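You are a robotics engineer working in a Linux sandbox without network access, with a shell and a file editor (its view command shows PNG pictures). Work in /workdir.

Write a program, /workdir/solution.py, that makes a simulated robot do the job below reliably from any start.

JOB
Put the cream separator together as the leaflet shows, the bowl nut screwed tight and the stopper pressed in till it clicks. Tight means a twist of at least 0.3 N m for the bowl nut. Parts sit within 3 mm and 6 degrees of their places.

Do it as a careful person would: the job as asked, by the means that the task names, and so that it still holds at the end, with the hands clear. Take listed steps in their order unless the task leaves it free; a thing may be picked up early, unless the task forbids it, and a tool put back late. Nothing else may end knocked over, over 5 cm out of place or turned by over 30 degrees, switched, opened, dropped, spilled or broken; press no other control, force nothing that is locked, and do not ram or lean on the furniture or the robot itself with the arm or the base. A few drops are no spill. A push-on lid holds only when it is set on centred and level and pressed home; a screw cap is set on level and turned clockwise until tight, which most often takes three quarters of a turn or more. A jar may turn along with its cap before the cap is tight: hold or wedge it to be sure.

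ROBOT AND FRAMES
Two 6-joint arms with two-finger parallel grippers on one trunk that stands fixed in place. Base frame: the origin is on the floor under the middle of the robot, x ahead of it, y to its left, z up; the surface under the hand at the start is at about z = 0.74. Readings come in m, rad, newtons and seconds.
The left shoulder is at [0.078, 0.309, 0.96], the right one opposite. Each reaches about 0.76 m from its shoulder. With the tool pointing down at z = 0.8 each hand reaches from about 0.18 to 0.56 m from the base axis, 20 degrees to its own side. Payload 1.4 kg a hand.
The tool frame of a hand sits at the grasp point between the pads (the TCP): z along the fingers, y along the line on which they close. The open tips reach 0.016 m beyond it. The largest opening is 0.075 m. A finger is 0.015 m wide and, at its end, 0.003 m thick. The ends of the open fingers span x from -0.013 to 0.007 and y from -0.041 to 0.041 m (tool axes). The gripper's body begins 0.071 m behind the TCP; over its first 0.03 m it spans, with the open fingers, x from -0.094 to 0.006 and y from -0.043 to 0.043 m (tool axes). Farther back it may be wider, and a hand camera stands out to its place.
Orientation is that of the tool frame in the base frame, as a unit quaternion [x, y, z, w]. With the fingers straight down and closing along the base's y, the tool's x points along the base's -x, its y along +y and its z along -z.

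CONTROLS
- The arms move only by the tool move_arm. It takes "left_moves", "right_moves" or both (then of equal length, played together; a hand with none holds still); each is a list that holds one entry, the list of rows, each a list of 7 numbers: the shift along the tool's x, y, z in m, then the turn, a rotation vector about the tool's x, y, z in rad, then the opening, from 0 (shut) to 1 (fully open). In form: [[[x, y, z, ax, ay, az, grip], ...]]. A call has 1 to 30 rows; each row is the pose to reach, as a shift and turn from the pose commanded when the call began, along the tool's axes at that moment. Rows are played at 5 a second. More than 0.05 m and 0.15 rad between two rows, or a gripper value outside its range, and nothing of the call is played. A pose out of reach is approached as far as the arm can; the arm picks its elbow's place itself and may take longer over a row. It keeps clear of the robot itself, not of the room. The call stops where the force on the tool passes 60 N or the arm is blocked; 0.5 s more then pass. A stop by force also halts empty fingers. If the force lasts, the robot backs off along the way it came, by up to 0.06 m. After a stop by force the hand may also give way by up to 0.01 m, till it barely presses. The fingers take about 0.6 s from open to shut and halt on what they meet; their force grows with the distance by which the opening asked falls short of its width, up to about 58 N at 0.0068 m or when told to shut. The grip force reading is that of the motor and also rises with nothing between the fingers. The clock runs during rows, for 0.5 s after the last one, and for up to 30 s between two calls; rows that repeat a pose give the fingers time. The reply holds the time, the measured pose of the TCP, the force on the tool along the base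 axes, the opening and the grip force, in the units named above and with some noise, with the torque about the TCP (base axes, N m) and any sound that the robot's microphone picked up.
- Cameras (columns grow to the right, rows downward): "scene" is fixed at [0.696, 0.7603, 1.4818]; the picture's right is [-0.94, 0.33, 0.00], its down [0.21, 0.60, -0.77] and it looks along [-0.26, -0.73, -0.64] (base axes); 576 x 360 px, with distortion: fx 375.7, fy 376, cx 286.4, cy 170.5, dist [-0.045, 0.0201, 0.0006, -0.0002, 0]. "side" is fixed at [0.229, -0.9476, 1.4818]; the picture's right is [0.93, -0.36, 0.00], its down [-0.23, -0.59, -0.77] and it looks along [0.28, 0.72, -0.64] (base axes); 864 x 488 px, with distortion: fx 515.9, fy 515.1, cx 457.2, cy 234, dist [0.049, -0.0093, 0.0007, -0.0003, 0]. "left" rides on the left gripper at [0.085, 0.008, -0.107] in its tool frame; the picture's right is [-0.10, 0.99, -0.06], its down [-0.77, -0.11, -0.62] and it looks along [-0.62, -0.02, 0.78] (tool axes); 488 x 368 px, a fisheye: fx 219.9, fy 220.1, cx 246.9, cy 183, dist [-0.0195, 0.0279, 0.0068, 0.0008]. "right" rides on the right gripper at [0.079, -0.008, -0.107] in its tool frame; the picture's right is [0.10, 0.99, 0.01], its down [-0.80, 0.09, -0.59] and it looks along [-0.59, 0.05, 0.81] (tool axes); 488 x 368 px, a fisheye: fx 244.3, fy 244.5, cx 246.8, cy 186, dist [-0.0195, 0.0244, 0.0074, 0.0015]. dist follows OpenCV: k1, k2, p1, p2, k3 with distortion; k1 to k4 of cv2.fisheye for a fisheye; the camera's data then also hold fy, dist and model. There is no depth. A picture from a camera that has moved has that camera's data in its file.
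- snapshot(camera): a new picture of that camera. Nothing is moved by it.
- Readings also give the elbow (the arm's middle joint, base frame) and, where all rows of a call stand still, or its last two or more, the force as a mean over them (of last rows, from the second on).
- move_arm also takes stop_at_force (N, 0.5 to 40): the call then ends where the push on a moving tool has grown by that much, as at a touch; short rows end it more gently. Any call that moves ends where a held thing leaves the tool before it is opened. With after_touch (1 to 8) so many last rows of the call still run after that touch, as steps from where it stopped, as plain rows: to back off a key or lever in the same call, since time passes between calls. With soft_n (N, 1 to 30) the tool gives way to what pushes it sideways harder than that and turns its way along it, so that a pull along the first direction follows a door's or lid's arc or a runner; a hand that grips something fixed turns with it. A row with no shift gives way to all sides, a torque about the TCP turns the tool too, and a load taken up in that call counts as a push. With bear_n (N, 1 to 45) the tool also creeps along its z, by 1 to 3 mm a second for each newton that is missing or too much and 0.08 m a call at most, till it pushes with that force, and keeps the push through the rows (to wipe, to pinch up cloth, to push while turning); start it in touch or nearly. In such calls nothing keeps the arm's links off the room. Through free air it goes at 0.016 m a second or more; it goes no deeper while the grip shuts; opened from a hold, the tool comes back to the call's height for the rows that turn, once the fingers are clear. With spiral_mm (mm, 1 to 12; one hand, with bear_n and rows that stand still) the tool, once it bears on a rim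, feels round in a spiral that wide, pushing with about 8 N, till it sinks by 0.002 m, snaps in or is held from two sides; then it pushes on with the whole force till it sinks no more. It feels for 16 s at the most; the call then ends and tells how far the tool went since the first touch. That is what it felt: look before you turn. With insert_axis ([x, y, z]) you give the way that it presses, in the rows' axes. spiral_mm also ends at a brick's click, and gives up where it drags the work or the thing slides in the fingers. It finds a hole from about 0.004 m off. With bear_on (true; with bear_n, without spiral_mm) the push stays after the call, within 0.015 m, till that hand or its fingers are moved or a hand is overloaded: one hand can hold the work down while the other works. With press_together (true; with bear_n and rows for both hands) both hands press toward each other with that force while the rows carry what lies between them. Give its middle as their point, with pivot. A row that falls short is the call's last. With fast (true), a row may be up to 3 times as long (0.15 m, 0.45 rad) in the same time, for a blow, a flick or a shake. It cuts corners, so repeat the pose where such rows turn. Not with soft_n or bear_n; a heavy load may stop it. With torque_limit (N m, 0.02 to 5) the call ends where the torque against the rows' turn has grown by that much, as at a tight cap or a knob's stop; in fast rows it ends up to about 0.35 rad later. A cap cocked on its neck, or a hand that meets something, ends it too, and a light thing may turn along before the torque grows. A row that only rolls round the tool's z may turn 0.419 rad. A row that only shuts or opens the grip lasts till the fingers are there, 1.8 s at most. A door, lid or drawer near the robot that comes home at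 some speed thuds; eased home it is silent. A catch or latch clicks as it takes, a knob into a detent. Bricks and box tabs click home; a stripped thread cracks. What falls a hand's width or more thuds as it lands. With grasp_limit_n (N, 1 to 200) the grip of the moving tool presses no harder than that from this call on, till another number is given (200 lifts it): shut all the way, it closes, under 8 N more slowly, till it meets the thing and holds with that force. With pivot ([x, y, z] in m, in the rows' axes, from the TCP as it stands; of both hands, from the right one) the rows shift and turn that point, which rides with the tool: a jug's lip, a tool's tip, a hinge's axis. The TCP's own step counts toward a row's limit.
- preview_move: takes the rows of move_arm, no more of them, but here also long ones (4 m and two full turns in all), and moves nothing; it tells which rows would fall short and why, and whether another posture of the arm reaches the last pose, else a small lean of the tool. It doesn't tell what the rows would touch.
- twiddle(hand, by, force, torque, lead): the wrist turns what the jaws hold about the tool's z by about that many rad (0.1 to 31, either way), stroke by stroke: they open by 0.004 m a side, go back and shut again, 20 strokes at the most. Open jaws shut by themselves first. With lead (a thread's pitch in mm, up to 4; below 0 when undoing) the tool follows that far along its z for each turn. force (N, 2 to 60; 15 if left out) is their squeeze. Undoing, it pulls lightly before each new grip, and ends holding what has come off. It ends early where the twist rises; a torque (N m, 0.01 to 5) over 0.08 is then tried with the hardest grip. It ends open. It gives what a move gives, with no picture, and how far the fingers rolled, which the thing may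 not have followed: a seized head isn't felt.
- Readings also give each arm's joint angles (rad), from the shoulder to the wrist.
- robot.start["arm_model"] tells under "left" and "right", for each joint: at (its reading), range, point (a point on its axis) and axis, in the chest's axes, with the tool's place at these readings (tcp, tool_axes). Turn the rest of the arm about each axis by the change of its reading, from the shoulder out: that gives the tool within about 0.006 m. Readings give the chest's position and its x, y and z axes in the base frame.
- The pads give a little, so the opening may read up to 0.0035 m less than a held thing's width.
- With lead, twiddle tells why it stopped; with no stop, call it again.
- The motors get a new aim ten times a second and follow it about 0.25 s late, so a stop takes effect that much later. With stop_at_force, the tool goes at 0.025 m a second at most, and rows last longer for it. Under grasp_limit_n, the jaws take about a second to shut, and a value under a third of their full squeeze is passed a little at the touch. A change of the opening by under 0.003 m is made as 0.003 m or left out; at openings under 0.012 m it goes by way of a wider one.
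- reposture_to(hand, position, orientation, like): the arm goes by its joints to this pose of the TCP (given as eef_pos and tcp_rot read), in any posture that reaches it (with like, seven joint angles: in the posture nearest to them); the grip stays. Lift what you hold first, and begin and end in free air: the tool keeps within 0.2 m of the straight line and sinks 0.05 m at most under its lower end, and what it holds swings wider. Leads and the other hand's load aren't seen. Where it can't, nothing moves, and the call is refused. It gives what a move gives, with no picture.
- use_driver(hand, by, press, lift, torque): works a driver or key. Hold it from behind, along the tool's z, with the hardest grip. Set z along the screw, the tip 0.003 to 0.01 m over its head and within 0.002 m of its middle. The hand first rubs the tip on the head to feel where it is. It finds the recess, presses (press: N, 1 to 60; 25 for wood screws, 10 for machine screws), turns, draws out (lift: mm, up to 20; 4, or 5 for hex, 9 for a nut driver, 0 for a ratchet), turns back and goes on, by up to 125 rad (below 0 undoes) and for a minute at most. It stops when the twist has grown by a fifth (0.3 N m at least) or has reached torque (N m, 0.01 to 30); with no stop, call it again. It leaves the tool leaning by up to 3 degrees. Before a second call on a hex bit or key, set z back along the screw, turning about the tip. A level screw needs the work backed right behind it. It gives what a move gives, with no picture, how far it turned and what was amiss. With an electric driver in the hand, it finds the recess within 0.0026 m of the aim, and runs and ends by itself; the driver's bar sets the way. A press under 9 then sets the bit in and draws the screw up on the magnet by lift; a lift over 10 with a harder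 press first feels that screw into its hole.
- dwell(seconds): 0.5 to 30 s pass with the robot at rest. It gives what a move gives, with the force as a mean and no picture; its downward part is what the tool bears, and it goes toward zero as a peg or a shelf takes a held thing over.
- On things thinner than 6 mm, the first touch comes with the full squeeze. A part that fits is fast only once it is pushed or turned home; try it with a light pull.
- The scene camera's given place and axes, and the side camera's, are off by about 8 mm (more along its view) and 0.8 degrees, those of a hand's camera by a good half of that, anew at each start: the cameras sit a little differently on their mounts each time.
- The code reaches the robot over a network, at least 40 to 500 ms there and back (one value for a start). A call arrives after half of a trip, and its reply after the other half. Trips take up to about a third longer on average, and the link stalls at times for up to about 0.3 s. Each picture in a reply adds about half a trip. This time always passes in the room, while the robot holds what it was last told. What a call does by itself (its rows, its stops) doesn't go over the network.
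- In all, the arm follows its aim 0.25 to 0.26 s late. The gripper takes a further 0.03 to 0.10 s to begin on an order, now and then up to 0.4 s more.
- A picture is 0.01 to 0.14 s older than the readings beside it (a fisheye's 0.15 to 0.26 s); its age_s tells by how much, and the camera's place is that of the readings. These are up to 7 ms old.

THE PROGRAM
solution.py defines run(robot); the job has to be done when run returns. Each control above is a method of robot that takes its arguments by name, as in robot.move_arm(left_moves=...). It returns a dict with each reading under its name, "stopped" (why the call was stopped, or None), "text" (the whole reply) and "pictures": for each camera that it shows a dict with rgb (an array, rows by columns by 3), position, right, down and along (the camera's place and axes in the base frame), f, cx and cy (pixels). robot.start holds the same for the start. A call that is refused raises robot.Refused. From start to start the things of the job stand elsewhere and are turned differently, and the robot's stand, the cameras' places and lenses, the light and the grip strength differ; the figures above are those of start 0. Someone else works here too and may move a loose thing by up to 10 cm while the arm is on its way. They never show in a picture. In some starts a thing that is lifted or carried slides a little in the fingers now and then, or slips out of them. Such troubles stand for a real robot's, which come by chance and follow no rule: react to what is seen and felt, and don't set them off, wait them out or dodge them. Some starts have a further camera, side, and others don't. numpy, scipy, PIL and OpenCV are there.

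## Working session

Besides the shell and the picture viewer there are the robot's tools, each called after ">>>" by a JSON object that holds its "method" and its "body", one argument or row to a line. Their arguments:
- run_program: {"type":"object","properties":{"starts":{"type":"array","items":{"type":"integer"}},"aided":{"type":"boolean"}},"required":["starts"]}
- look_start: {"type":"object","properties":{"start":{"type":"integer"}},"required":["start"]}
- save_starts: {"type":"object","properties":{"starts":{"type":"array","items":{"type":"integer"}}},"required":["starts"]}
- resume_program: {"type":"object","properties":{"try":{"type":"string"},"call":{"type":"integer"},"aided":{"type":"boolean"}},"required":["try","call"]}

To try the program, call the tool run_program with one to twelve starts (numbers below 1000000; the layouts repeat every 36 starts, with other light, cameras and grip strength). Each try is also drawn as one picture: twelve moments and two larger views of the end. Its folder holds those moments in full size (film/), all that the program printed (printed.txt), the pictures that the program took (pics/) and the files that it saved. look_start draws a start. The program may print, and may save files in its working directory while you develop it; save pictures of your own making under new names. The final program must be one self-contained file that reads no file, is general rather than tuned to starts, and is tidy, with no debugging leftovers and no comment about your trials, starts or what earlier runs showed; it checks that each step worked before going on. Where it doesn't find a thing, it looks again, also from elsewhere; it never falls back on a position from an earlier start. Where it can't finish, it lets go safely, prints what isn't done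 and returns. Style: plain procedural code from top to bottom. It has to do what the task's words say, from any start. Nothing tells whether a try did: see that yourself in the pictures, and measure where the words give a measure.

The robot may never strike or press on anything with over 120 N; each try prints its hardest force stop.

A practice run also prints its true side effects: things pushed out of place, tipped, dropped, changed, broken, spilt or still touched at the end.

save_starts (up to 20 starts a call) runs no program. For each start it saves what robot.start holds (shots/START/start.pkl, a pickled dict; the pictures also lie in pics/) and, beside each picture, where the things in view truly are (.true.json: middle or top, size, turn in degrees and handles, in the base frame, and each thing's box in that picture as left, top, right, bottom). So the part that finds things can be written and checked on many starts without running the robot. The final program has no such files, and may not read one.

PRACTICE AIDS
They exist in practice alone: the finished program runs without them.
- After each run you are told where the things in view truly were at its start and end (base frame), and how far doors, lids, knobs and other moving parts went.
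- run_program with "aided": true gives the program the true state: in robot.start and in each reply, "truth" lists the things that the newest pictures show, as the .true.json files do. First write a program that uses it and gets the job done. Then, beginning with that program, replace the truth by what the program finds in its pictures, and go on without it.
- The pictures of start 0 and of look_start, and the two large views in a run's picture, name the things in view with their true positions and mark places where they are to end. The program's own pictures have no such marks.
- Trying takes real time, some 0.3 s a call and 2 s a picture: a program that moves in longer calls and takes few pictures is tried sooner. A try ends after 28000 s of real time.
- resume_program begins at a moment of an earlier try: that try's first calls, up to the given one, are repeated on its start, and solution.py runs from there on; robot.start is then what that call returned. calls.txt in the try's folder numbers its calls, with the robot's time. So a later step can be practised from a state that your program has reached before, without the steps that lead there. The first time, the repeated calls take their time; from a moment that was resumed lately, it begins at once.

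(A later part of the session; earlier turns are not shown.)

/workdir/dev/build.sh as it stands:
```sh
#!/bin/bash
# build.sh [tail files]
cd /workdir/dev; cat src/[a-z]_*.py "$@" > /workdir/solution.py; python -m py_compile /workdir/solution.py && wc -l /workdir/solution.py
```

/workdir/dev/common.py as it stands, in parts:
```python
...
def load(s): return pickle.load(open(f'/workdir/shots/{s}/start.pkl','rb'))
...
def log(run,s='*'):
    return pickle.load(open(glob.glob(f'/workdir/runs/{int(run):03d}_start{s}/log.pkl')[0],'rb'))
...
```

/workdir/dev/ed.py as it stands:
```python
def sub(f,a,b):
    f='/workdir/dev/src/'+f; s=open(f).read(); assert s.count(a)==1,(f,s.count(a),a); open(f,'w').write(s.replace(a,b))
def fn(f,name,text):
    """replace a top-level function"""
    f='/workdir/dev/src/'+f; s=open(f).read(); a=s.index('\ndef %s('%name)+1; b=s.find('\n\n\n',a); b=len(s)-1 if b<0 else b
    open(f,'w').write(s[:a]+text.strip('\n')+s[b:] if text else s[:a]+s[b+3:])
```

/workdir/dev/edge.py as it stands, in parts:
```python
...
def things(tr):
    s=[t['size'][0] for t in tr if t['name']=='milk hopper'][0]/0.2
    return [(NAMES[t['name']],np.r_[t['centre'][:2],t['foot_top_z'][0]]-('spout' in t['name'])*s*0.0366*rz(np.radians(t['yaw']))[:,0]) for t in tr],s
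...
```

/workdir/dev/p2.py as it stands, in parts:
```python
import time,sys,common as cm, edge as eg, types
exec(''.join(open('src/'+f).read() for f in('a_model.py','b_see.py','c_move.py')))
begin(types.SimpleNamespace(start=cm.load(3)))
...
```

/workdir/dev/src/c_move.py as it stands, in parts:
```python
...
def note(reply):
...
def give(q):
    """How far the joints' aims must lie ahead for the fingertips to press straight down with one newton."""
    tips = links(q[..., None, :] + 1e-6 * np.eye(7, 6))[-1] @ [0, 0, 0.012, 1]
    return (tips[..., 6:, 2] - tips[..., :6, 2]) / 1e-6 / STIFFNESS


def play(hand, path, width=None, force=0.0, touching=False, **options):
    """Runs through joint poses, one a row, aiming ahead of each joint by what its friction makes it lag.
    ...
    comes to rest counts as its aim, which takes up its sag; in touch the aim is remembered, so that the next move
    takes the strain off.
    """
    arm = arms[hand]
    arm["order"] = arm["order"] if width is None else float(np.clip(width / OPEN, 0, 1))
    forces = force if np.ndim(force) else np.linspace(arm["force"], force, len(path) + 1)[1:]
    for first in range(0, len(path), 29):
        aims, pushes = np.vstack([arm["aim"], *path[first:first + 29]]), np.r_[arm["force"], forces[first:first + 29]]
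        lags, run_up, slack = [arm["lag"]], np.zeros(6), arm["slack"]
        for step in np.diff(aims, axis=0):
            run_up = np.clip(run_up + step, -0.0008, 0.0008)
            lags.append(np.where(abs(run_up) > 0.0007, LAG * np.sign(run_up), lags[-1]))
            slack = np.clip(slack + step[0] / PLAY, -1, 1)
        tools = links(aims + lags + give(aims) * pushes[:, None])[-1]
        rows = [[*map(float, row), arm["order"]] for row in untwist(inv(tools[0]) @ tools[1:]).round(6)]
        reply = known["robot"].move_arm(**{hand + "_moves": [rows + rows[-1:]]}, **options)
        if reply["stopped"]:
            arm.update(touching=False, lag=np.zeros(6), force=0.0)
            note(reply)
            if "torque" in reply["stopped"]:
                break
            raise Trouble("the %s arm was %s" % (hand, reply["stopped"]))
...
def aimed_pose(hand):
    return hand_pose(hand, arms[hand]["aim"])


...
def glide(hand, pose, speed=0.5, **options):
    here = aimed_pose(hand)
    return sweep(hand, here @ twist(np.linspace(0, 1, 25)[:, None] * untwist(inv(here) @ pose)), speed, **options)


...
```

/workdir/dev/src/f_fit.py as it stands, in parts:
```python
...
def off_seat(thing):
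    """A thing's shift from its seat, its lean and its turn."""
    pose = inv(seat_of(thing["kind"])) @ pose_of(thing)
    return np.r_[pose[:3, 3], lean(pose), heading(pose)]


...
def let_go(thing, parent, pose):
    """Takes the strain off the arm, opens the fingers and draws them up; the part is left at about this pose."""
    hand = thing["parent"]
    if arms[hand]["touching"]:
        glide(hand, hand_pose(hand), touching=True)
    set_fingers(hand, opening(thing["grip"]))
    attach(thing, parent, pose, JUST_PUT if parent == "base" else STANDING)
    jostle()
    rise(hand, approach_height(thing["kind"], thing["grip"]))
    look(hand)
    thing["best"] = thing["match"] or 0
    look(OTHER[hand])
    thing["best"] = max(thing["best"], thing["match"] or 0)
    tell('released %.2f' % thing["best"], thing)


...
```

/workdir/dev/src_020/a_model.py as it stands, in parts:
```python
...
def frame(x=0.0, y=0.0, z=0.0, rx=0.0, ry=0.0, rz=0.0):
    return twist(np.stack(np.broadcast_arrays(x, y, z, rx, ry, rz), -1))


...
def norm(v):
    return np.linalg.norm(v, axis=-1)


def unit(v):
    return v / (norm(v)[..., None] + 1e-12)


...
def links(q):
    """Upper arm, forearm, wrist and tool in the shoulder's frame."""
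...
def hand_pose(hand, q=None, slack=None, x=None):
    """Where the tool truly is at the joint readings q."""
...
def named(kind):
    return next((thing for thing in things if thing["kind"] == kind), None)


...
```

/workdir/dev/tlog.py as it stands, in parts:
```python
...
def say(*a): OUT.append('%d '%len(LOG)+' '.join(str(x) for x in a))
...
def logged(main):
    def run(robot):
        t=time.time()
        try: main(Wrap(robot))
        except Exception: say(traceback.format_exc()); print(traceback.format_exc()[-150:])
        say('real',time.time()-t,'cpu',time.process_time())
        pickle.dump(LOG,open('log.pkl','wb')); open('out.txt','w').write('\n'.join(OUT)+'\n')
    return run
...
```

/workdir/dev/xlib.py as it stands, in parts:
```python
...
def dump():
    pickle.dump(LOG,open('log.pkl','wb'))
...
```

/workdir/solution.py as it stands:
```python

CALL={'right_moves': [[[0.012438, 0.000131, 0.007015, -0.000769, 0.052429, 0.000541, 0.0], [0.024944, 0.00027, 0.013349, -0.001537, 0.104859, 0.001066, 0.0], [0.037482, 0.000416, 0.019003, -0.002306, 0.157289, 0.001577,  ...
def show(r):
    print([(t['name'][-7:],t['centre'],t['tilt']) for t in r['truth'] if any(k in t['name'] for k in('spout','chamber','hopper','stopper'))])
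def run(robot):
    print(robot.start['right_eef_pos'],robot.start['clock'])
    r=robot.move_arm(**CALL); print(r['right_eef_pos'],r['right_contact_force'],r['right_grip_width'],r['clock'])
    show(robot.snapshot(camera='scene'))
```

View /workdir/pics/a.png

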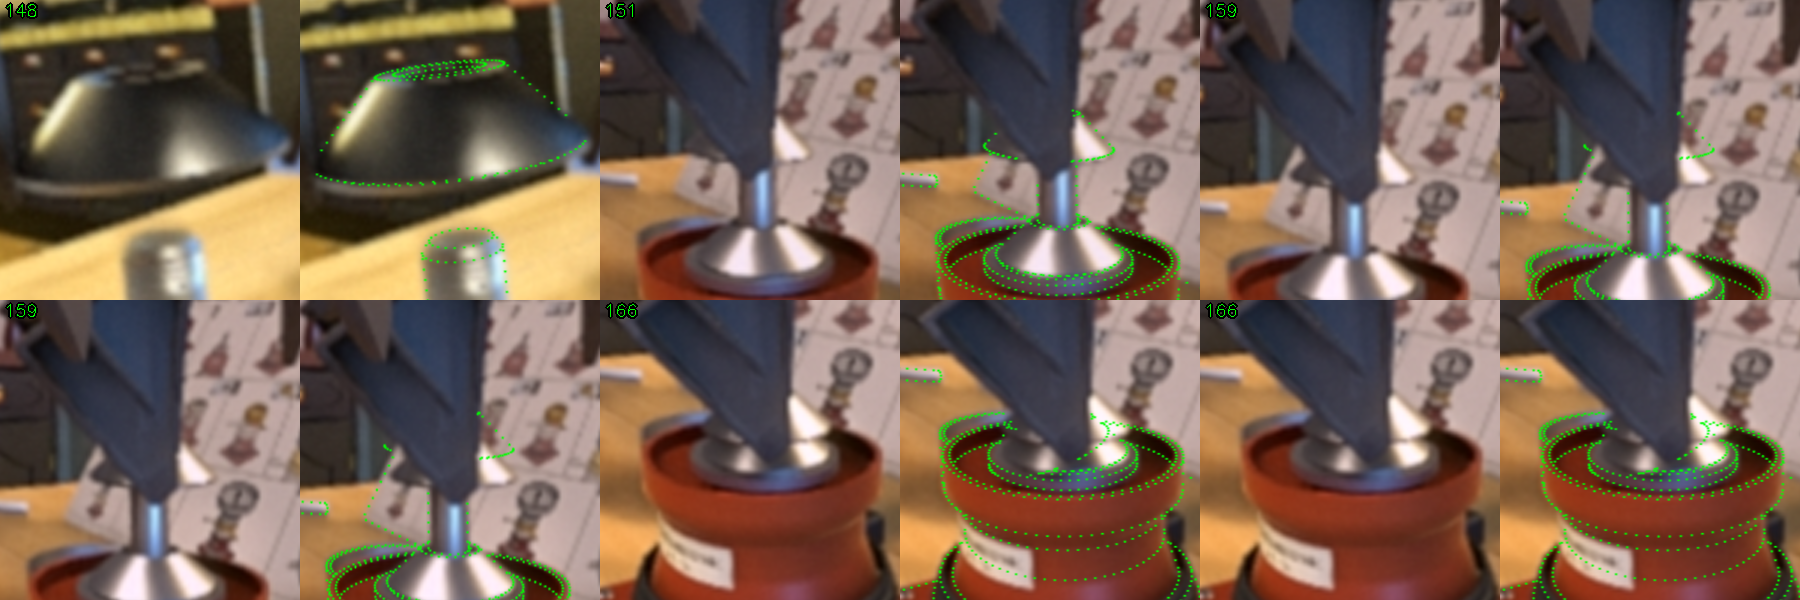

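```bash
cd /workdir/dev; python - <<'E'
import common as cm,pickle
L=cm.log(21,113); x,a,t=L[707][3]
pickle.dump((x,a,t),open('/workdir/dev/st113.pkl','wb'))
E
cat > x14.py <<'E'

def main(robot):
    x,a,t=pickle.load(open('/workdir/dev/st113.pkl','rb')); known.update(robot=robot,x=x,P=np.eye(len(x))*1e-8,clicked=False,done=ORDER[:-1],shunned=[]); arms.update(a); things[:]=t
    hand='right'; s=named('stopper'); note(robot.start)
    def show(): print([(t['name'][-7:],t['centre'][:2],t['yaw'],t['tilt']) for t in robot.snapshot(camera='scene')['truth'] if any(k in t['name'] for k in('spout','chamber','hopper'))])
    for k in range(60):
        r=play(hand,[arms[hand]["aim"]]*5,force=14.0)
        if k%3==2 and off_seat(s)[2]>-.02:
            ramp=np.arange(14,35,5); r=play(hand,[arms[hand]["q"]]*(2*len(ramp)+1),force=np.r_[ramp,34,ramp[::-1]])
        if off_seat(s)[2]<-.02 or 'thud' in r['text']: print('COLLAPSE',k,off_seat(s)[:3]*1e3); break
        play(hand,[arms[hand]["q"]]*3,force=6.0); r=play(hand,[arms[hand]["q"]]*3,touching=True); play(hand,[a[hand]['q']]*2,touching=True)
        if k%15==14: print(k,r[hand+'_contact_force']); show()
    show()
known['x']=0
run=logged(main)
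E
bash build.sh tlog.py x14.py
```

```text
2073 /workdir/solution.py
```

>>> {"method": "resume_program", "body": {
  "try": "021_start113",
  "call": 706,
  "aided": true
}}

```text
start 113: the program ran to its end; ended at 1519 s after 168 calls; force stops 0; side effects: sep tap is still touched; picture: runs/023_start113/film.png
truly, at the start (base frame, m): bowl spindle middle [0.337, -0.026, 0.775], turned 91.0 degrees; cone disc middle [0.313, 0.341, 0.775], turned -94.0 degrees; cone disc middle [0.308, 0.262, 0.775], turned -94.0 degrees; cone disc middle [0.302, 0.182, 0.775], turned -94.0 degrees; cone disc middle [0.297, 0.103, 0.775], turned -94.0 degrees; cone disc middle [0.397, 0.336, 0.775], turned -94.0 degrees; cone disc middle [0.391, 0.256, 0.775], turned -94.0 degrees; brass top disc middle [0.386, 0.177, 0.782], turned -94.0 degrees; bowl hood middle [0.438, -0.19, 0.767], turned 35.0 degrees; white milk spout middle [0.546, 0.351, 0.765], turned -57.0 degrees; yellow cream spout middle [0.268, -0.391, 0.756], turned 123.0 degrees; float chamber middle [0.538, 0.102, 0.764], turned 40.0 degrees; blue float middle [0.597, -0.136, 0.753], turned -97.0 degrees; milk hopper middle [0.532, -0.451, 0.781], turned -156.0 degrees; bowl nut middle [0.243, -0.186, 0.747], turned 112.0 degrees; black stopper middle [0.38, 0.097, 0.806], turned -94.0 degrees
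truly, at the end (base frame, m): white milk spout middle [0.438, -0.027, 0.862], turned 106.0 degrees; yellow cream spout middle [0.427, -0.091, 0.889], turned -127.0 degrees; float chamber middle [0.449, -0.061, 0.921], turned 1.0 degrees; milk hopper middle [0.454, -0.057, 0.984], turned -118.0 degrees; black stopper middle [0.454, -0.057, 0.992], turned -94.0 degrees; leaflet middle [0.773, 0.147, 0.884], turned -93.0 degrees
14 [0.9, 0.6, 0.7]
[('k spout', [0.437, -0.03], 107.0, 0), ('m spout', [0.432, -0.098], -113.0, 0), ('chamber', [0.446, -0.066], 20.0, 0), (' hopper', [0.444, -0.066], -113.0, 0)]
29 [0.9, 0.1, -0.3]
[('k spout', [0.437, -0.028], 106.0, 0), ('m spout', [0.424, -0.091], -127.0, 0), ('chamber', [0.445, -0.062], 1.0, 0), (' hopper', [0.444, -0.062], -118.0, 0)]
ply["stopped"]))
<run_path>.Trouble: the right arm was stopped in row 8 (right hand): the arm was blocked; the commanded pose is now the measured one
```

```bash
cd /workdir/dev; python - <<'E'
import common as cm,numpy as np
L=cm.log(23,113); p0=np.array(L[0][2]['right_eef_pos']); M=[e[2] for e in L if e[0]=='move_arm']; k=0;i=0
f=lambda r:'%5.1f%5.1f%5.1f F%4.0f%4.0f%4.0f'%(*(np.array(r['right_eef_pos'])-p0)*1e3,*r['right_contact_force'])
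while i<len(M):
    n=4+(k%3==2); G=M[i:i+n]
    if k%3==2 or k>30 or 14<k<30: print('%2d'%k,' | '.join(f(r) for r in (G[:-3]+G[-2:] if len(G)==n else G)),[r['text'].partition('heard')[2] for r in G if 'heard' in r['text']])
    i+=n;k+=1
E
```

```text
 2  -2.3 -0.6 -3.5 F   0  -0  13 |  -2.6 -0.5 -3.9 F  -2  -1  12 |  -0.5  0.2  0.1 F   2  -0   0 |   0.1 -0.6  0.3 F   2   1   1 []
 5  -3.1 -1.1 -3.5 F  -0   0  13 |  -3.6 -0.7 -3.8 F   0  -0  15 |  -1.3 -0.3  0.0 F   2   0   1 |  -1.3 -0.3 -0.1 F   1   0   1 []
 8  -3.7 -1.3 -3.5 F   1  -0  14 |  -4.0 -1.0 -4.0 F  -1  -1  14 |  -2.1 -0.2 -0.2 F  -0  -1   0 |  -2.3 -0.3 -0.1 F   1   0   1 []
11  -5.2 -0.5 -3.8 F   2   0  13 |  -5.3 -0.1 -4.2 F  -2  -2  12 |  -2.6 -0.9  0.0 F   2   1   1 |  -2.2 -1.4 -0.1 F   2   2   1 []
14  -6.0 -0.9 -3.9 F   3   1  14 |  -6.1 -0.6 -4.3 F  -0  -1  14 |  -3.1 -1.3 -0.5 F   1   1   1 |  -3.0 -2.1 -0.2 F   2   1   0 []
15  -5.6 -2.5 -4.3 F  -0   0  12 |  -2.9 -2.0 -0.1 F   6   4   3 |  -3.4 -1.7 -0.1 F   2   0   0 []
16  -5.6 -2.3 -4.3 F   0   1  11 |  -4.0 -0.4 -0.5 F   0  -0   1 |  -4.4 -0.7 -0.2 F  -1  -0   0 []
17  -6.7 -1.1 -4.4 F   1   0  13 |  -6.8 -1.2 -4.7 F  -1   0  12 |  -4.2 -0.3 -0.5 F   3   1   2 |  -4.2 -0.5 -0.5 F   1   1   0 []
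18  -6.5 -1.3 -4.6 F   1   1  12 |  -4.6  0.3 -0.7 F   1   0   1 |  -4.6  0.2 -0.6 F   2   1  -0 []
19  -7.6  0.3 -5.0 F   1   1  15 |  -5.4  1.6 -0.7 F   1   1  -0 |  -6.1  0.7 -1.7 F   1   0  -1 []
20  -9.3  0.0 -6.7 F   4   2  14 |  -7.6  2.3 -7.9 F   1   1  14 |  -4.9  3.4 -3.7 F   2   1   1 |  -5.0  3.1 -3.6 F   2   1   1 []
21  -6.9  1.7 -7.8 F  -2  -2  11 |  -3.8  1.7 -3.7 F  -0   0  -1 |  -3.7  1.6 -3.7 F   0   0  -1 []
22  -6.4  1.0 -7.8 F   0   0  12 |  -5.0  3.1 -3.6 F   0   1   0 |  -5.1  3.0 -3.5 F   2   1   0 []
23  -8.0  3.2 -7.9 F   1   0  12 |  -7.9  3.1 -8.4 F  -1  -0  15 |  -5.3  3.3 -3.7 F   0  -1  -1 |  -5.5  3.1 -3.5 F   2   1   2 []
24  -8.1  2.8 -8.1 F   2   1  13 |  -5.8  3.5 -3.7 F   1   0   1 |  -5.7  2.9 -3.6 F  -2  -2  -2 []
25  -8.4  3.5 -8.1 F   2  -1  12 |  -5.8  4.1 -3.6 F   4   2   2 |  -5.9  3.8 -3.6 F   2   1   0 []
26  -8.6  3.7 -7.9 F   2   2  12 |  -8.7  4.2 -8.4 F   2   1  15 |  -5.6  3.5 -3.9 F   1  -0  -0 |  -5.7  3.0 -3.7 F  -0  -1  -1 []
27  -8.6  3.9 -8.4 F   1  -1  12 |  -6.3  3.9 -3.9 F   2  -0  -1 |  -6.3  3.4 -3.6 F   2   1   0 []
28  -8.9  4.2 -8.4 F   1  -0  11 |  -5.9  3.7 -4.1 F  -2  -3  -3 |  -6.1  3.9 -3.9 F   3   1   1 []
29  -8.9  3.9 -8.4 F   3   1  13 |  -9.1  4.4 -8.9 F   2   1  15 |  -6.1  4.1 -4.3 F   1   0  -0 |  -6.4  3.7 -4.1 F   2   1   0 []
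31  -8.8  3.7 -9.0 F   1   0  13 |  -6.2  4.2 -4.5 F  -0  -1  -1 |  -6.3  4.2 -4.3 F   1   1   1 []
32  -9.2  4.3 -9.0 F   2  -0  14 |  -9.3  4.4 -9.4 F   3   0  15 |  -6.4  3.9 -4.5 F  -0  -1  -0 |  -6.6  3.6 -4.2 F   2   0   0 []
33  -8.9  3.8 -9.4 F   1  -0  12 |  -5.6  2.0 -4.7 F   0  -0   0 |  -5.5  1.2 -4.7 F   1   1   0 []
34  -8.5  2.4 -9.5 F   2   1  12 |  -6.4  3.3 -4.5 F   2   1   0 |  -6.6  2.9 -4.3 F   2   0   0 []
35  -9.3  3.3 -9.5 F   3   1  13 |  -9.6  3.9 -9.7 F   1  -0  13 |  -6.3  2.4 -4.7 F  -1  -1  -0 |  -6.2  1.1 -4.5 F   2   2   0 []
36  -8.8  2.3 -9.8 F   2   1  14 |  -7.0  3.4 -4.9 F   1  -1  -1 |  -7.0  2.9 -4.6 F   2   0  -0 []
37  -9.6  3.4 -9.9 F   1  -0  12 |  -7.5  3.4 -4.6 F   2   1   1 |  -7.6  2.9 -4.4 F   1   1  -0 []
38  -9.0  2.0-10.2 F  -1  -1  12 |   1.7  8.5 -1.1 F  -1  -3   2 []
```

```bash
cd /workdir/dev; cat > pr.py <<'E'
exec(open('rp.py').read())
for d in sorted(sum((glob.glob('../runs/%s_start*/log.pkl'%r) for r in sys.argv[1:]),[])):
    L=pickle.load(open(d,'rb'))
    I=[i for i,e in enumerate(L) if e[3] and any(a['force']>10 for a in e[3][1].values())]
    if not I: continue
    a=I[0]-2; b=a+2
    while b+1 in I: b+=1
    h=[h for h in SIDES if L[I[0]][3][1][h]['force']>10][0]; p0=np.array(L[a][2][h+'_eef_pos']); u=unit(p0[:2]-SHOULDER[h][:2,3]); R=np.array([u,[-u[1],u[0]]]); s=L[a][3][0][0]
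    def tr(i,step):
        while L[i][0]!='snapshot': i+=step
        T={k:t for t in L[i][2]['truth'] for k in('nut','white','yellow','chamber','hopper') if k in t['name']}
        c={k:np.array(t['centre'][:2])-('spout' in t['name'])*.0366*s*np.array([np.cos(t['yaw']*DEG),np.sin(t['yaw']*DEG)]) for k,t in T.items()}
        ax=np.mean([t['centre'][:2] for e in L[300:] for t in e[2].get('truth',[]) if 'spindle' in t['name']],0)
        return ' '.join('%+.0f%+.0f'%tuple(R@(c[k]-ax)*1e3) if k in c else '....' for k in('white','yellow','chamber','hopper'))
    print(d[8:20],h[0],'%.2f'%norm(p0[:2]-SHOULDER[h][:2,3]),tr(a,-1),'>',tr(b,1),'|',' '.join('%+.1f%+.1f'%tuple(R@(np.array(L[i][2][h+'_eef_pos'])-p0)[:2]*1e3) for i in range(a+1,b+3)))
E
python pr.py 019 020 021
```

```text
019_start101 r 0.52 +2-0 +2+1 +2-0 +2-0 > +1+0 +3+0 +2-0 +1-0 | -2.0+0.3 -1.8+0.7 -0.6+0.4 -1.0+0.1 -1.1+0.1
019_start106 r 0.41 +1-0 +3-1 +3+0 +5-0 > +1-0 +3-1 +3+0 +5-0 | -1.7-0.1 -1.7-0.7 -1.7-0.7 -1.3-0.4 -1.4-0.6 -0.1+0.1 +0.5+0.0 +0.6-0.2
019_start107 r 0.41 +0+1 -1+2 -2+1 -2+1 > +0+1 -1+2 -1+0 -3+1 | -2.4-0.7 -0.7-0.3 -0.7+0.5 -1.3+1.2
019_start4/l l 0.53 +2-0 +3-1 +4-1 +3-1 > +2-0 +3-1 +3-1 +2+0 | -2.3-2.7 -0.6-3.0 -0.5-3.4 -0.7-3.5
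020_start108 r 0.56 -1-0 -1-1 -2-1 -0-1 > -1-0 -2-0 -3+2 -5+1 | -3.6-0.1 -4.2-1.5 -4.1-1.3 -2.5-0.4 -2.7-1.0 -3.4-2.0
020_start114 r 0.53 +0+0 +0+1 +1-1 +2-0 > +1+0 +2+1 +2-0 +4+0 | -2.8-0.7 -2.3-0.7 -0.0-1.0 +2.0-2.3 +2.4-2.3
020_start118 r 0.44 +1-1 +1-1 +1-0 +0-1 > +1-1 +1-1 +1-0 +1+0 | -3.7+0.9 -1.8+1.1 -0.5+1.1 +0.3+1.5
021_start109 r 0.45 +0-1 +0-0 -0-0 -0-0 > +0-1 +0-0 -0-0 +1+0 | -1.5-0.2 -1.4+0.6 -0.5+1.9 +1.1+2.5 +1.1+3.0
021_start110 r 0.47 +0-2 +2-2 +1-0 +1+1 > +0-2 +2-2 +1-0 +0+1 | -2.7+0.8 -2.6+1.7 -2.5+0.5 -2.5+0.0 -2.2-1.5 -0.5-0.7 -0.4-2.0 -0.7-2.8
021_start111 r 0.47 +0-1 +0-2 +0-1 +1-1 > +0-1 +0-2 -1-1 +0+0 | -3.2+2.3 -1.5+3.0 -1.1+2.5 -1.3+2.4
021_start113 r 0.45 -1-1 -1+0 -0-1 -1+1 > -1-1 -1+0 -0-1 -1-0 | -1.7+0.0 -2.7+0.6 -3.3+0.4 -3.6+0.4 -3.0+0.2 -1.3-0.5 -1.2-1.4 -1.4-2.2
021_start115 r 0.44 +0+2 -1+1 -1-1 -2-1 > +0+2 -1+1 -1-1 -1-1 | -0.9-0.3 -0.6-1.0 -0.5-1.1 -0.7-1.5 -1.0-1.4
021_start116 r 0.58 +0-1 +0-1 +1-0 +1-0 > -1-1 -1-2 -2-1 -3-1 | -4.0+1.0 -2.6+1.5 -2.8+1.9 -3.3+1.7
021_start119 l 0.47 +1-0 +1-0 +1+1 +2+1 > +1+0 +1-0 +1+1 +2+1 | -2.2+1.1 -2.3+2.1 -1.6+0.8 -0.1+0.9 +0.5+0.3 +0.5+0.5
```

```bash
cd /workdir/dev; cat > pr2.py <<'E'
exec(open('rp.py').read())
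for d in sorted(sum((glob.glob('../runs/%s_start*/log.pkl'%r) for r in sys.argv[1:]),[])):
    L=pickle.load(open(d,'rb')); H={l.split('HOME ')[1].strip():int(l.split()[0]) for l in open(d[:-7]+'out.txt') if 'HOME' in l}
    if 'stopper' not in H: continue
    s=L[-1][3][0][0]; ax=np.mean([t['centre'][:2] for e in L[300:] for t in e[2].get('truth',[]) if 'spindle' in t['name']],0)
    def tr(i,n):
        T={k:t for e in L[i-3:i] for t in e[2].get('truth',[]) for k in('white','yellow','chamber','hopper') if k in t['name'] and e[0]=='snapshot'}
        c={k:np.array(t['centre'][:2])-('spout' in t['name'])*.0366*s*np.array([np.cos(t['yaw']*DEG),np.sin(t['yaw']*DEG)]) for k,t in T.items()}
        return ' '.join('%+.0f%+.0f'%tuple((c[k]-ax)*1e3) if k in c else '....' for k in('white','yellow','chamber','hopper')[:n])
    rel=[int(l.split()[0]) for l in open(d[:-7]+'out.txt') if 'released' in l and int(l.split()[0])>H['hopper']]
    print(d[8:20],' | '.join(tr(i,n) for i,n in[(H['milk spout'],1),(H['cream spout'],2),(H['float chamber'],3),(H['float'],3),(H['hopper'],4)]+[(i,4) for i in rel]).replace('+0','.0').replace('-0','.0'))
E
python pr2.py 019 020 021; awk '$1>=470 && $1<=625' ../runs/019_start106/out.txt | grep "entry\|lowered\|released\|choose" | cut -c1-110
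```

```text
019_start101 .0.0 | +2+1 +1+2 | +2+1 +1+2 +2+1 | +2+1 +1+2 +2+1 | +2+1 +1+2 +2+1 +3+1 | +2+1 +1+2 +2+1 +2+1 | +1+1 +2+2 +2+1 +1.0
019_start106 +1+1 | +1.0 +3-1 | +1.0 +3-1 +2+1 | +1.0 +3-1 +2+1 | +1.0 +3-1 +3+1 +5+1 | +1.0 +3-1 +3+1 +5+1 | +1.0 +3-1 +3+1 +5+1 | +1.0 +3-1 +1+1 .0.0
019_start107 .0.0 | -1+1 -2+2 | .0+1 -2+1 -2.0 | .0+1 -2+1 -2.0 | .0+1 -2+1 -2.0 -2.0 | .0+1 -2+1 -2.0 -2.0 | .0+1 -2+1 -1.0 -3.0 | .0+1 -2+1 -2.0 .0+1
019_start4/l +2-1 | +2-1 +1-2 | +2-1 +2-2 +3-3 | +2-1 +2-2 +3-3 | +2-1 +2-2 +3-3 +3-2 | +2-1 +2-2 +3-3 +2-2 | +2-1 +2-2 +2-2 +2-1 | +2-1 +2-2 +2-1 +1.0
020_start108 -1-1 | -1-1 -1-1 | -1-1 -1-1 -1-2 | -1-1 -1-1 -1-2 | -1-1 -1-1 -2-2 .0-1 | -1-1 -1-1 -2-2 .0-1 | -1-1 -2-1 -4.0 -5-1 | -1-1 -2-1 -2.0 .0-1
020_start114 .0.0 | .0.0 .0+1 | .0.0 .0+1 +1.0 | .0.0 .0+1 +1.0 | .0.0 .0+1 +1.0 +2+1 | .0.0 .0+1 +1.0 +2+1 | .0.0 .0+1 +1.0 +2+1 | +1+1 +1+2 +2+1 +3+2 | -1.0 -2.0 -1+1 -2+2 | -1.0 -2.0 -1+1 .0.0
020_start118 .0.0 | .0.0 -1+2 | +1-1 +1-1 +2.0 | +1-1 +1-1 +2.0 | +1-1 +1-1 +1.0 +2-1 | +1-1 +1-1 +1.0 +1-1 | +1-1 +1-1 +1.0 +1+1
021_start109 .0.0 | -1.0 -1.0 | .0.0 .0.0 .0.0 | .0.0 .0.0 .0.0 | .0.0 .0.0 .0.0 +1.0 | .0.0 .0.0 .0.0 .0.0 | .0.0 .0.0 .0.0 +1+1
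021_start110 +1-1 | +1-2 +1-2 | +1-2 +2-1 +1.0 | +1-2 +2-1 +1.0 | +1-2 +2-1 +1.0 +2+1 | +1-2 +2-1 +1.0 +1+1 | +1-2 +2-1 +1.0 .0+1 | +1-2 +2-1 +1.0 +2.0
021_start111 +1-1 | +1-1 -1-1 | +1-1 +1-1 +1-1 | +1-1 +1-1 +1-1 | +1-1 +1-1 +1-1 +1-1 | +1-1 +1-1 +1-1 +1.0 | +1-1 +1-1 .0-1 .0.0
021_start115 .0+2 | .0+2 +1+2 | .0+2 -1+1 -2.0 | .0+2 -1+1 -2.0 | .0+2 -1+1 -1-1 -1-1 | .0+2 -1+1 -1-1 -1-2 | .0+2 -1+1 -1-1 -1-1 | .0+2 -1+1 -1.0 -1.0
021_start116 -1.0 | +1-1 +2-2 | +1-1 +1-1 +1.0 | +1-1 +1-1 +1.0 | +1-1 +1-1 +1.0 +1+1 | +1-1 +1-1 +1.0 +1.0 | .0-1 .0-3 -1-2 -2-3 | +1-1 .0-2 .0-1 .0.0
021_start119 -1+1 | .0-1 +1-1 | .0-1 +1-1 -1-1 | .0-1 +1-1 -1-1 | .0-1 +1-1 +1.0 +2.0 | .0-1 +1-1 +1.0 +2.0 | +1.0 +1-1 +1.0 +2.0
470   lowered 0.3 -0.7 1.3 lean 0.4 turn 0.1  F[0.3, -0.4, 0.5] M[-0.07, 0.05, 0.03]  
476   released 0.61 0.6 -0.7 -0.5 lean 0.2 turn 0.3 T(450 -183 841 yaw 104 tilt 0) 
476 choose cream spout 0.119 left 53.4 50 0 False
502   entry -0.3 0.4 9.8 lean 0.2 turn 0.1  
503   lowered -0.2 0.5 3.8 lean 0.2 turn 0.3  F[-0.2, -1.5, 0.1] M[0.09, 0.01, -0.01]  
504   lowered 0.4 1.4 1.4 lean 0.5 turn 0.2  F[0.0, -1.0, 0.5] M[0.05, -0.02, -0.02]  
510   released 0.60 -0.5 1.0 -0.3 lean 0.5 turn -0.5 T(452 -185 879 yaw -118 tilt 0) 
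510 choose float chamber 0.134 right 53.4 40 38 False
531   entry -0.3 0.0 10.1 lean 0.2 turn 38.1  
532   lowered -0.1 0.5 0.4 lean 0.1 turn 37.3  F[-0.5, -0.6, 1.0] M[0.07, 0.09, 0.01]  
538   released 0.48 0.7 0.6 0.1 lean 0.2 turn 37.3 T(451 -183 903 yaw 67 tilt 0) 
538 choose float 0.119 right 0 5 -68 False
560   entry -0.4 -0.1 7.6 lean 0.2 turn -67.8  
566   released 0.66 0.1 0.6 2.2 lean 0.6 turn -67.3 T(451 -182 923 yaw 105 tilt 0) 
566 choose hopper 0.258 right 0 20 52 False
588   entry 0.0 0.2 9.5 lean 0.3 turn 52.4  
589   lowered 0.7 1.2 0.7 lean 0.4 turn 52.9  F[1.3, 0.2, -1.3] M[0.01, 0.01, -0.04]  
595   released 0.60 1.5 0.6 0.0 lean 0.1 turn 52.9 T(454 -183 945 yaw -115 tilt 0) 
595 choose stopper 0.235 right 0 35 67 False
617   entry 0.4 0.6 19.3 lean 0.2 turn 67.6  
618   lowered 1.6 1.0 6.5 lean 0.5 turn 67.6  F[1.3, 0.3, 0.3] M[0.03, -0.05, 0.0]  
624   released 0.54 0.1 0.2 -0.2 lean 0.4 turn 67.6 T(454 -183 954 yaw -37 tilt 0) 
```

```bash
cd /workdir/dev; grep " hold " ../runs/021_start113/out.txt | awk '{printf "%s:%.2f ",$1,$3}'; python - <<'E'
from ed import *
sub('c_move.py','''        lags, run_up, slack = [arm["lag"]], np.zeros(6), arm["slack"]
        for step in np.diff(aims, axis=0):''','''        loaded, lags, run_up, slack = aims + give(aims) * pushes[:, None], [arm["lag"]], np.zeros(6), arm["slack"]
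        for step in np.diff(loaded if known.get("new", 1) else aims, axis=0):''')
sub('c_move.py','links(aims + lags + give(aims) * pushes[:, None])','links(loaded + lags)')
E
cat > x14.py <<'E'

def main(robot):
    x,a,t=pickle.load(open('/workdir/dev/st113.pkl','rb')); known.update(robot=robot,x=x,P=np.eye(len(x))*1e-8,clicked=False,done=ORDER[:-1],shunned=[]); arms.update(a); things[:]=t
    hand='right'; s=named('stopper'); note(robot.start); q0=arms[hand]['q'].copy(); p0=np.array(robot.start['right_eef_pos']); u=unit(p0[:2]-SHOULDER[hand][:2,3]); R=np.array([[*u,0],[-u[1],u[0],0],[0,0,1]])
    f=lambda r:'%5.1f%5.1f%5.1f'%tuple(R@(np.array(r['right_eef_pos'])-p0)*1e3)
    home=frame(y=.0012)@hand_pose(hand)
    def show(): return [(t['centre'][:2]) for t in robot.snapshot(camera='scene')['truth'] if any(k in t['name'] for k in('chamber','hopper'))]
    for k in range(48):
        known['new']=k//4%2; sg=np.array([0,(1,1,-1,-1)[k%4],(1,-1,1,-1)[k%4],0,0,0])
        for _ in range(3):
            m=(home-hand_pose(hand))[:2,3]
            if norm(m)>.0008: glide(hand,frame(*unit(m)*.0015)@aimed_pose(hand),.1,touching=True)
        q=arms[hand]['q']; r0=play(hand,[q-.001*sg,q],touching=True)
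        r1=play(hand,[arms[hand]["aim"]]*5,force=14.0)
        if off_seat(s)[2]>-.02:
            ramp=np.arange(14,39,8); r=play(hand,[arms[hand]["q"]]*(2*len(ramp)+1),force=np.r_[ramp,38,ramp[::-1]])
        if off_seat(s)[2]<-.02 or 'thud' in r['text']: print('COLLAPSE',k,off_seat(s)[:3]*1e3); break
        play(hand,[arms[hand]["q"]]*3,force=6.0); r2=play(hand,[arms[hand]["q"]]*3,touching=True)
        say(k,known['new'],sg[1:3],f(r0),'|',f(r1),'|',f(r),'|',f(r2),show() if k%4==3 else '')
run=logged(main)
E
bash build.sh tlog.py x14.py
```

```text
76:0.46 79:0.57 109:0.51 113:0.52 139:0.42 142:0.54 167:0.47 170:0.50 193:0.48 196:0.51 221:0.39 224:0.53 250:0.47 253:0.44 278:0.52 282:0.55 309:0.61 312:0.50 338:0.58 343:0.58 500:0.43 504:0.44 528:0.61 532:0.60 560:0.46 564:0.37 587:0.58 592:0.58 618:0.50 621:0.51 644:0.43 648:0.46 661:0.00 682:0.00 699:0.00 856:0.46 860:0.45 866:0.43 2078 /workdir/solution.py
```

>>> {"method": "resume_program", "body": {
  "try": "021_start113",
  "call": 706,
  "aided": true
}}

```text
start 113: the program ran to its end; ended at 1286 s after 27 calls; force stops 0; side effects: sep tap is still touched; picture: runs/024_start113/film.png
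truly, at the start (base frame, m): bowl spindle middle [0.337, -0.026, 0.775], turned 91.0 degrees; cone disc middle [0.313, 0.341, 0.775], turned -94.0 degrees; cone disc middle [0.308, 0.262, 0.775], turned -94.0 degrees; cone disc middle [0.302, 0.182, 0.775], turned -94.0 degrees; cone disc middle [0.297, 0.103, 0.775], turned -94.0 degrees; cone disc middle [0.397, 0.336, 0.775], turned -94.0 degrees; cone disc middle [0.391, 0.256, 0.775], turned -94.0 degrees; brass top disc middle [0.386, 0.177, 0.782], turned -94.0 degrees; bowl hood middle [0.438, -0.19, 0.767], turned 35.0 degrees; white milk spout middle [0.546, 0.351, 0.765], turned -57.0 degrees; yellow cream spout middle [0.268, -0.391, 0.756], turned 123.0 degrees; float chamber middle [0.538, 0.102, 0.764], turned 40.0 degrees; blue float middle [0.597, -0.136, 0.753], turned -97.0 degrees; milk hopper middle [0.532, -0.451, 0.781], turned -156.0 degrees; bowl nut middle [0.243, -0.186, 0.747], turned 112.0 degrees; black stopper middle [0.38, 0.097, 0.806], turned -94.0 degrees
truly, at the end (base frame, m): white milk spout middle [0.437, -0.03, 0.862], turned 107.0 degrees; yellow cream spout middle [0.433, -0.097, 0.889], turned -113.0 degrees; float chamber middle [0.448, -0.065, 0.921], turned 21.0 degrees; milk hopper middle [0.447, -0.064, 0.978], turned -110.0 degrees; black stopper middle [0.447, -0.064, 0.987], turned -73.0 degrees; leaflet middle [0.773, 0.147, 0.884], turned -93.0 degrees
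^
Refused: row 7 steps farther than a row can; nothing moved
```

```bash
cut -d' ' -f2- /workdir/runs/024_start113/out.txt | tr -s ' ' | awk 'NR<=24 || NR%4==0'
```

```text
0 0 [1 1] 0.6 -0.3 0.0 | -1.6 0.4 -3.1 | -1.4 -0.1 -3.5 | 0.3 0.9 0.0 
1 0 [ 1 -1] 0.3 0.9 0.0 | -1.3 0.9 -3.0 | -1.4 0.5 -3.3 | 0.8 0.6 0.0 
2 0 [-1 1] 0.9 0.5 -0.2 | -1.1 1.1 -3.2 | -1.3 1.1 -3.5 | 0.5 -0.8 -0.1 
3 0 [-1 -1] 0.1 -1.0 0.0 | -1.9 -1.0 -3.1 | -2.0 -0.9 -3.9 | -0.0 -2.1 -0.2 [[0.448, -0.065], [0.447, -0.066]]
Traceback (most recent call last):
 File "solution.py", line 2031, in run
 try: main(Wrap(robot))
 ~~~~^^^^^^^^^^^^^
 File "solution.py", line 2074, in main
 ramp=np.arange(14,39,8); r=play(hand,[arms[hand]["q"]]*(2*len(ramp)+1),force=np.r_[ramp,38,ramp[::-1]])
 ~~~~^^^^^^^^^^^^^^^^^^^^^^^^^^^^^^^^^^^^^^^^^^^^^^^^^^^^^^^^^^^^^^^^^^^^^^^^
 File "solution.py", line 618, in play
 reply = known["robot"].move_arm(**{hand + "_moves": [rows + rows[-1:]]}, **options)
 File "solution.py", line 2025, in f
 r=getattr(s.r,n)(**k); q=dict(r); q['pictures']={c:{a:b for a,b in p.items() if a!='rgb'} for c,p in r.get('pictures',{}).items()}
row 7 steps farther than a row can; nothing moved

real 162.88298916816711 cpu 0.736117675
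```

```bash
cd /workdir/dev; python - <<'E'
from ed import *
sub('c_move.py','LAG * np.sign(run_up), lags[-1]))','LAG * np.sign(run_up), lags[-1] * (pushes.max() < 5 or not known.get("new", 1))))')
s=open('x14.py').read().replace('np.arange(14,39,8)','np.linspace(14,38,6)'); open('x14.py','w').write(s)
E
bash build.sh tlog.py x14.py
```

```text
2078 /workdir/solution.py
```

>>> {"method": "resume_program", "body": {
  "try": "021_start113",
  "call": 706,
  "aided": true
}}

```text
start 113: the program ran to its end; ended at 1789 s after 308 calls; force stops 0; side effects: sep tap is still touched; picture: runs/025_start113/film.png
truly, at the start (base frame, m): bowl spindle middle [0.337, -0.026, 0.775], turned 91.0 degrees; cone disc middle [0.313, 0.341, 0.775], turned -94.0 degrees; cone disc middle [0.308, 0.262, 0.775], turned -94.0 degrees; cone disc middle [0.302, 0.182, 0.775], turned -94.0 degrees; cone disc middle [0.297, 0.103, 0.775], turned -94.0 degrees; cone disc middle [0.397, 0.336, 0.775], turned -94.0 degrees; cone disc middle [0.391, 0.256, 0.775], turned -94.0 degrees; brass top disc middle [0.386, 0.177, 0.782], turned -94.0 degrees; bowl hood middle [0.438, -0.19, 0.767], turned 35.0 degrees; white milk spout middle [0.546, 0.351, 0.765], turned -57.0 degrees; yellow cream spout middle [0.268, -0.391, 0.756], turned 123.0 degrees; float chamber middle [0.538, 0.102, 0.764], turned 40.0 degrees; blue float middle [0.597, -0.136, 0.753], turned -97.0 degrees; milk hopper middle [0.532, -0.451, 0.781], turned -156.0 degrees; bowl nut middle [0.243, -0.186, 0.747], turned 112.0 degrees; black stopper middle [0.38, 0.097, 0.806], turned -94.0 degrees
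truly, at the end (base frame, m): white milk spout middle [0.432, -0.031, 0.862], turned 116.0 degrees; yellow cream spout middle [0.44, -0.099, 0.889], turned -101.0 degrees; float chamber middle [0.447, -0.065, 0.921], turned 29.0 degrees; milk hopper middle [0.447, -0.066, 0.978], turned -112.0 degrees; black stopper middle [0.447, -0.066, 0.987], turned -88.0 degrees; leaflet middle [0.773, 0.147, 0.884], turned -93.0 degrees
```

```bash
cut -d' ' -f2- /workdir/runs/025_start113/out.txt | tr -s ' ' | awk 'NR<=16 || NR%4==0'
```

```text
0 0 [1 1] 0.4 -0.3 0.1 | -2.1 0.0 -3.4 | -2.5 -0.4 -3.7 | 0.2 -1.0 -0.2 
1 0 [ 1 -1] 1.5 0.4 -0.1 | -0.7 0.3 -3.7 | -0.6 0.0 -4.0 | 1.9 -1.1 0.4 
2 0 [-1 1] 1.1 0.0 0.1 | -1.7 -0.3 -3.3 | -2.3 -0.6 -3.9 | 0.0 0.4 -0.1 
3 0 [-1 -1] -0.3 0.2 0.0 | -2.1 0.8 -3.4 | -2.2 0.5 -3.7 | -0.1 -0.1 0.3 [[0.448, -0.065], [0.447, -0.065]]
4 1 [1 1] 0.0 0.6 -0.1 | -1.9 1.4 -3.6 | -2.2 1.2 -3.7 | -0.8 -0.7 -0.2 
5 1 [ 1 -1] -0.3 0.7 0.0 | -2.3 1.4 -3.9 | -2.5 0.7 -3.4 | -0.6 -0.7 -0.3 
6 1 [-1 1] 0.8 1.3 -0.1 | -1.3 1.6 -3.4 | -1.8 1.6 -3.4 | 0.8 -0.5 -0.3 
7 1 [-1 -1] 0.2 -1.2 -0.1 | -2.1 0.1 -3.7 | -1.9 1.1 -3.8 | 0.4 1.3 -0.1 [[0.447, -0.065], [0.447, -0.064]]
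8 0 [1 1] 0.0 1.2 0.0 | -2.6 1.6 -3.6 | -2.7 1.9 -4.1 | -1.0 1.6 -0.1 
9 0 [ 1 -1] 0.7 0.9 -0.1 | -2.0 1.5 -3.7 | -2.2 2.0 -4.1 | 0.8 2.3 -0.5 
10 0 [-1 1] 0.7 1.1 -0.1 | -1.6 1.1 -3.7 | -1.9 1.9 -4.2 | 0.6 2.1 -0.3 
11 0 [-1 -1] 0.3 1.9 -0.2 | -2.8 3.3 -3.8 | -2.9 3.5 -4.1 | -1.0 1.8 0.1 [[0.447, -0.064], [0.445, -0.064]]
12 1 [1 1] 0.7 0.4 -0.3 | -1.4 1.4 -4.0 | -1.5 2.1 -3.8 | 0.6 2.2 -0.1 
13 1 [ 1 -1] 0.3 1.2 -0.2 | -1.8 1.5 -4.0 | -2.0 2.5 -3.9 | 0.1 2.8 -0.3 
14 1 [-1 1] -0.1 0.8 -0.2 | -2.3 1.2 -4.2 | -2.3 2.9 -4.0 | 0.6 0.7 0.1 
15 1 [-1 -1] 0.1 -0.1 -0.1 | -2.6 1.3 -4.1 | -2.5 1.4 -4.1 | -0.6 1.9 0.0 [[0.447, -0.064], [0.445, -0.064]]
19 0 [-1 -1] 0.3 1.3 -0.4 | -2.5 1.3 -3.8 | -2.7 1.3 -4.0 | -0.7 0.6 -0.3 [[0.448, -0.064], [0.446, -0.065]]
23 1 [-1 -1] 1.5 1.1 -0.4 | -1.1 1.6 -4.4 | -1.3 0.8 -4.4 | 0.7 -0.7 -0.7 [[0.448, -0.064], [0.448, -0.064]]
27 0 [-1 -1] 0.6 -0.9 -2.2 | -2.0 0.3 -5.9 | -2.1 1.5 -6.6 | 0.3 -0.8 -2.2 [[0.447, -0.064], [0.447, -0.065]]
31 1 [-1 -1] 0.2 0.3 -2.2 | -2.4 0.8 -6.4 | -2.5 0.2 -6.3 | -0.2 -1.7 -2.2 [[0.447, -0.065], [0.447, -0.065]]
35 0 [-1 -1] 0.5 -1.3 -2.3 | -2.4 -0.2 -6.3 | -2.3 0.6 -6.8 | 0.2 0.8 -2.2 [[0.447, -0.065], [0.448, -0.065]]
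39 1 [-1 -1] 0.3 1.5 -2.5 | -2.3 1.9 -6.5 | -2.2 0.6 -6.6 | 0.1 0.8 -2.5 [[0.447, -0.065], [0.448, -0.065]]
43 0 [-1 -1] 0.5 0.5 -2.6 | -2.0 1.5 -6.4 | -2.2 2.2 -6.8 | -0.2 -0.1 -2.7 [[0.447, -0.065], [0.448, -0.065]]
47 1 [-1 -1] -0.0 -0.2 -2.7 | -2.9 0.7 -6.7 | -3.0 0.4 -6.8 | -0.7 -1.3 -2.5 [[0.447, -0.065], [0.447, -0.066]]
```

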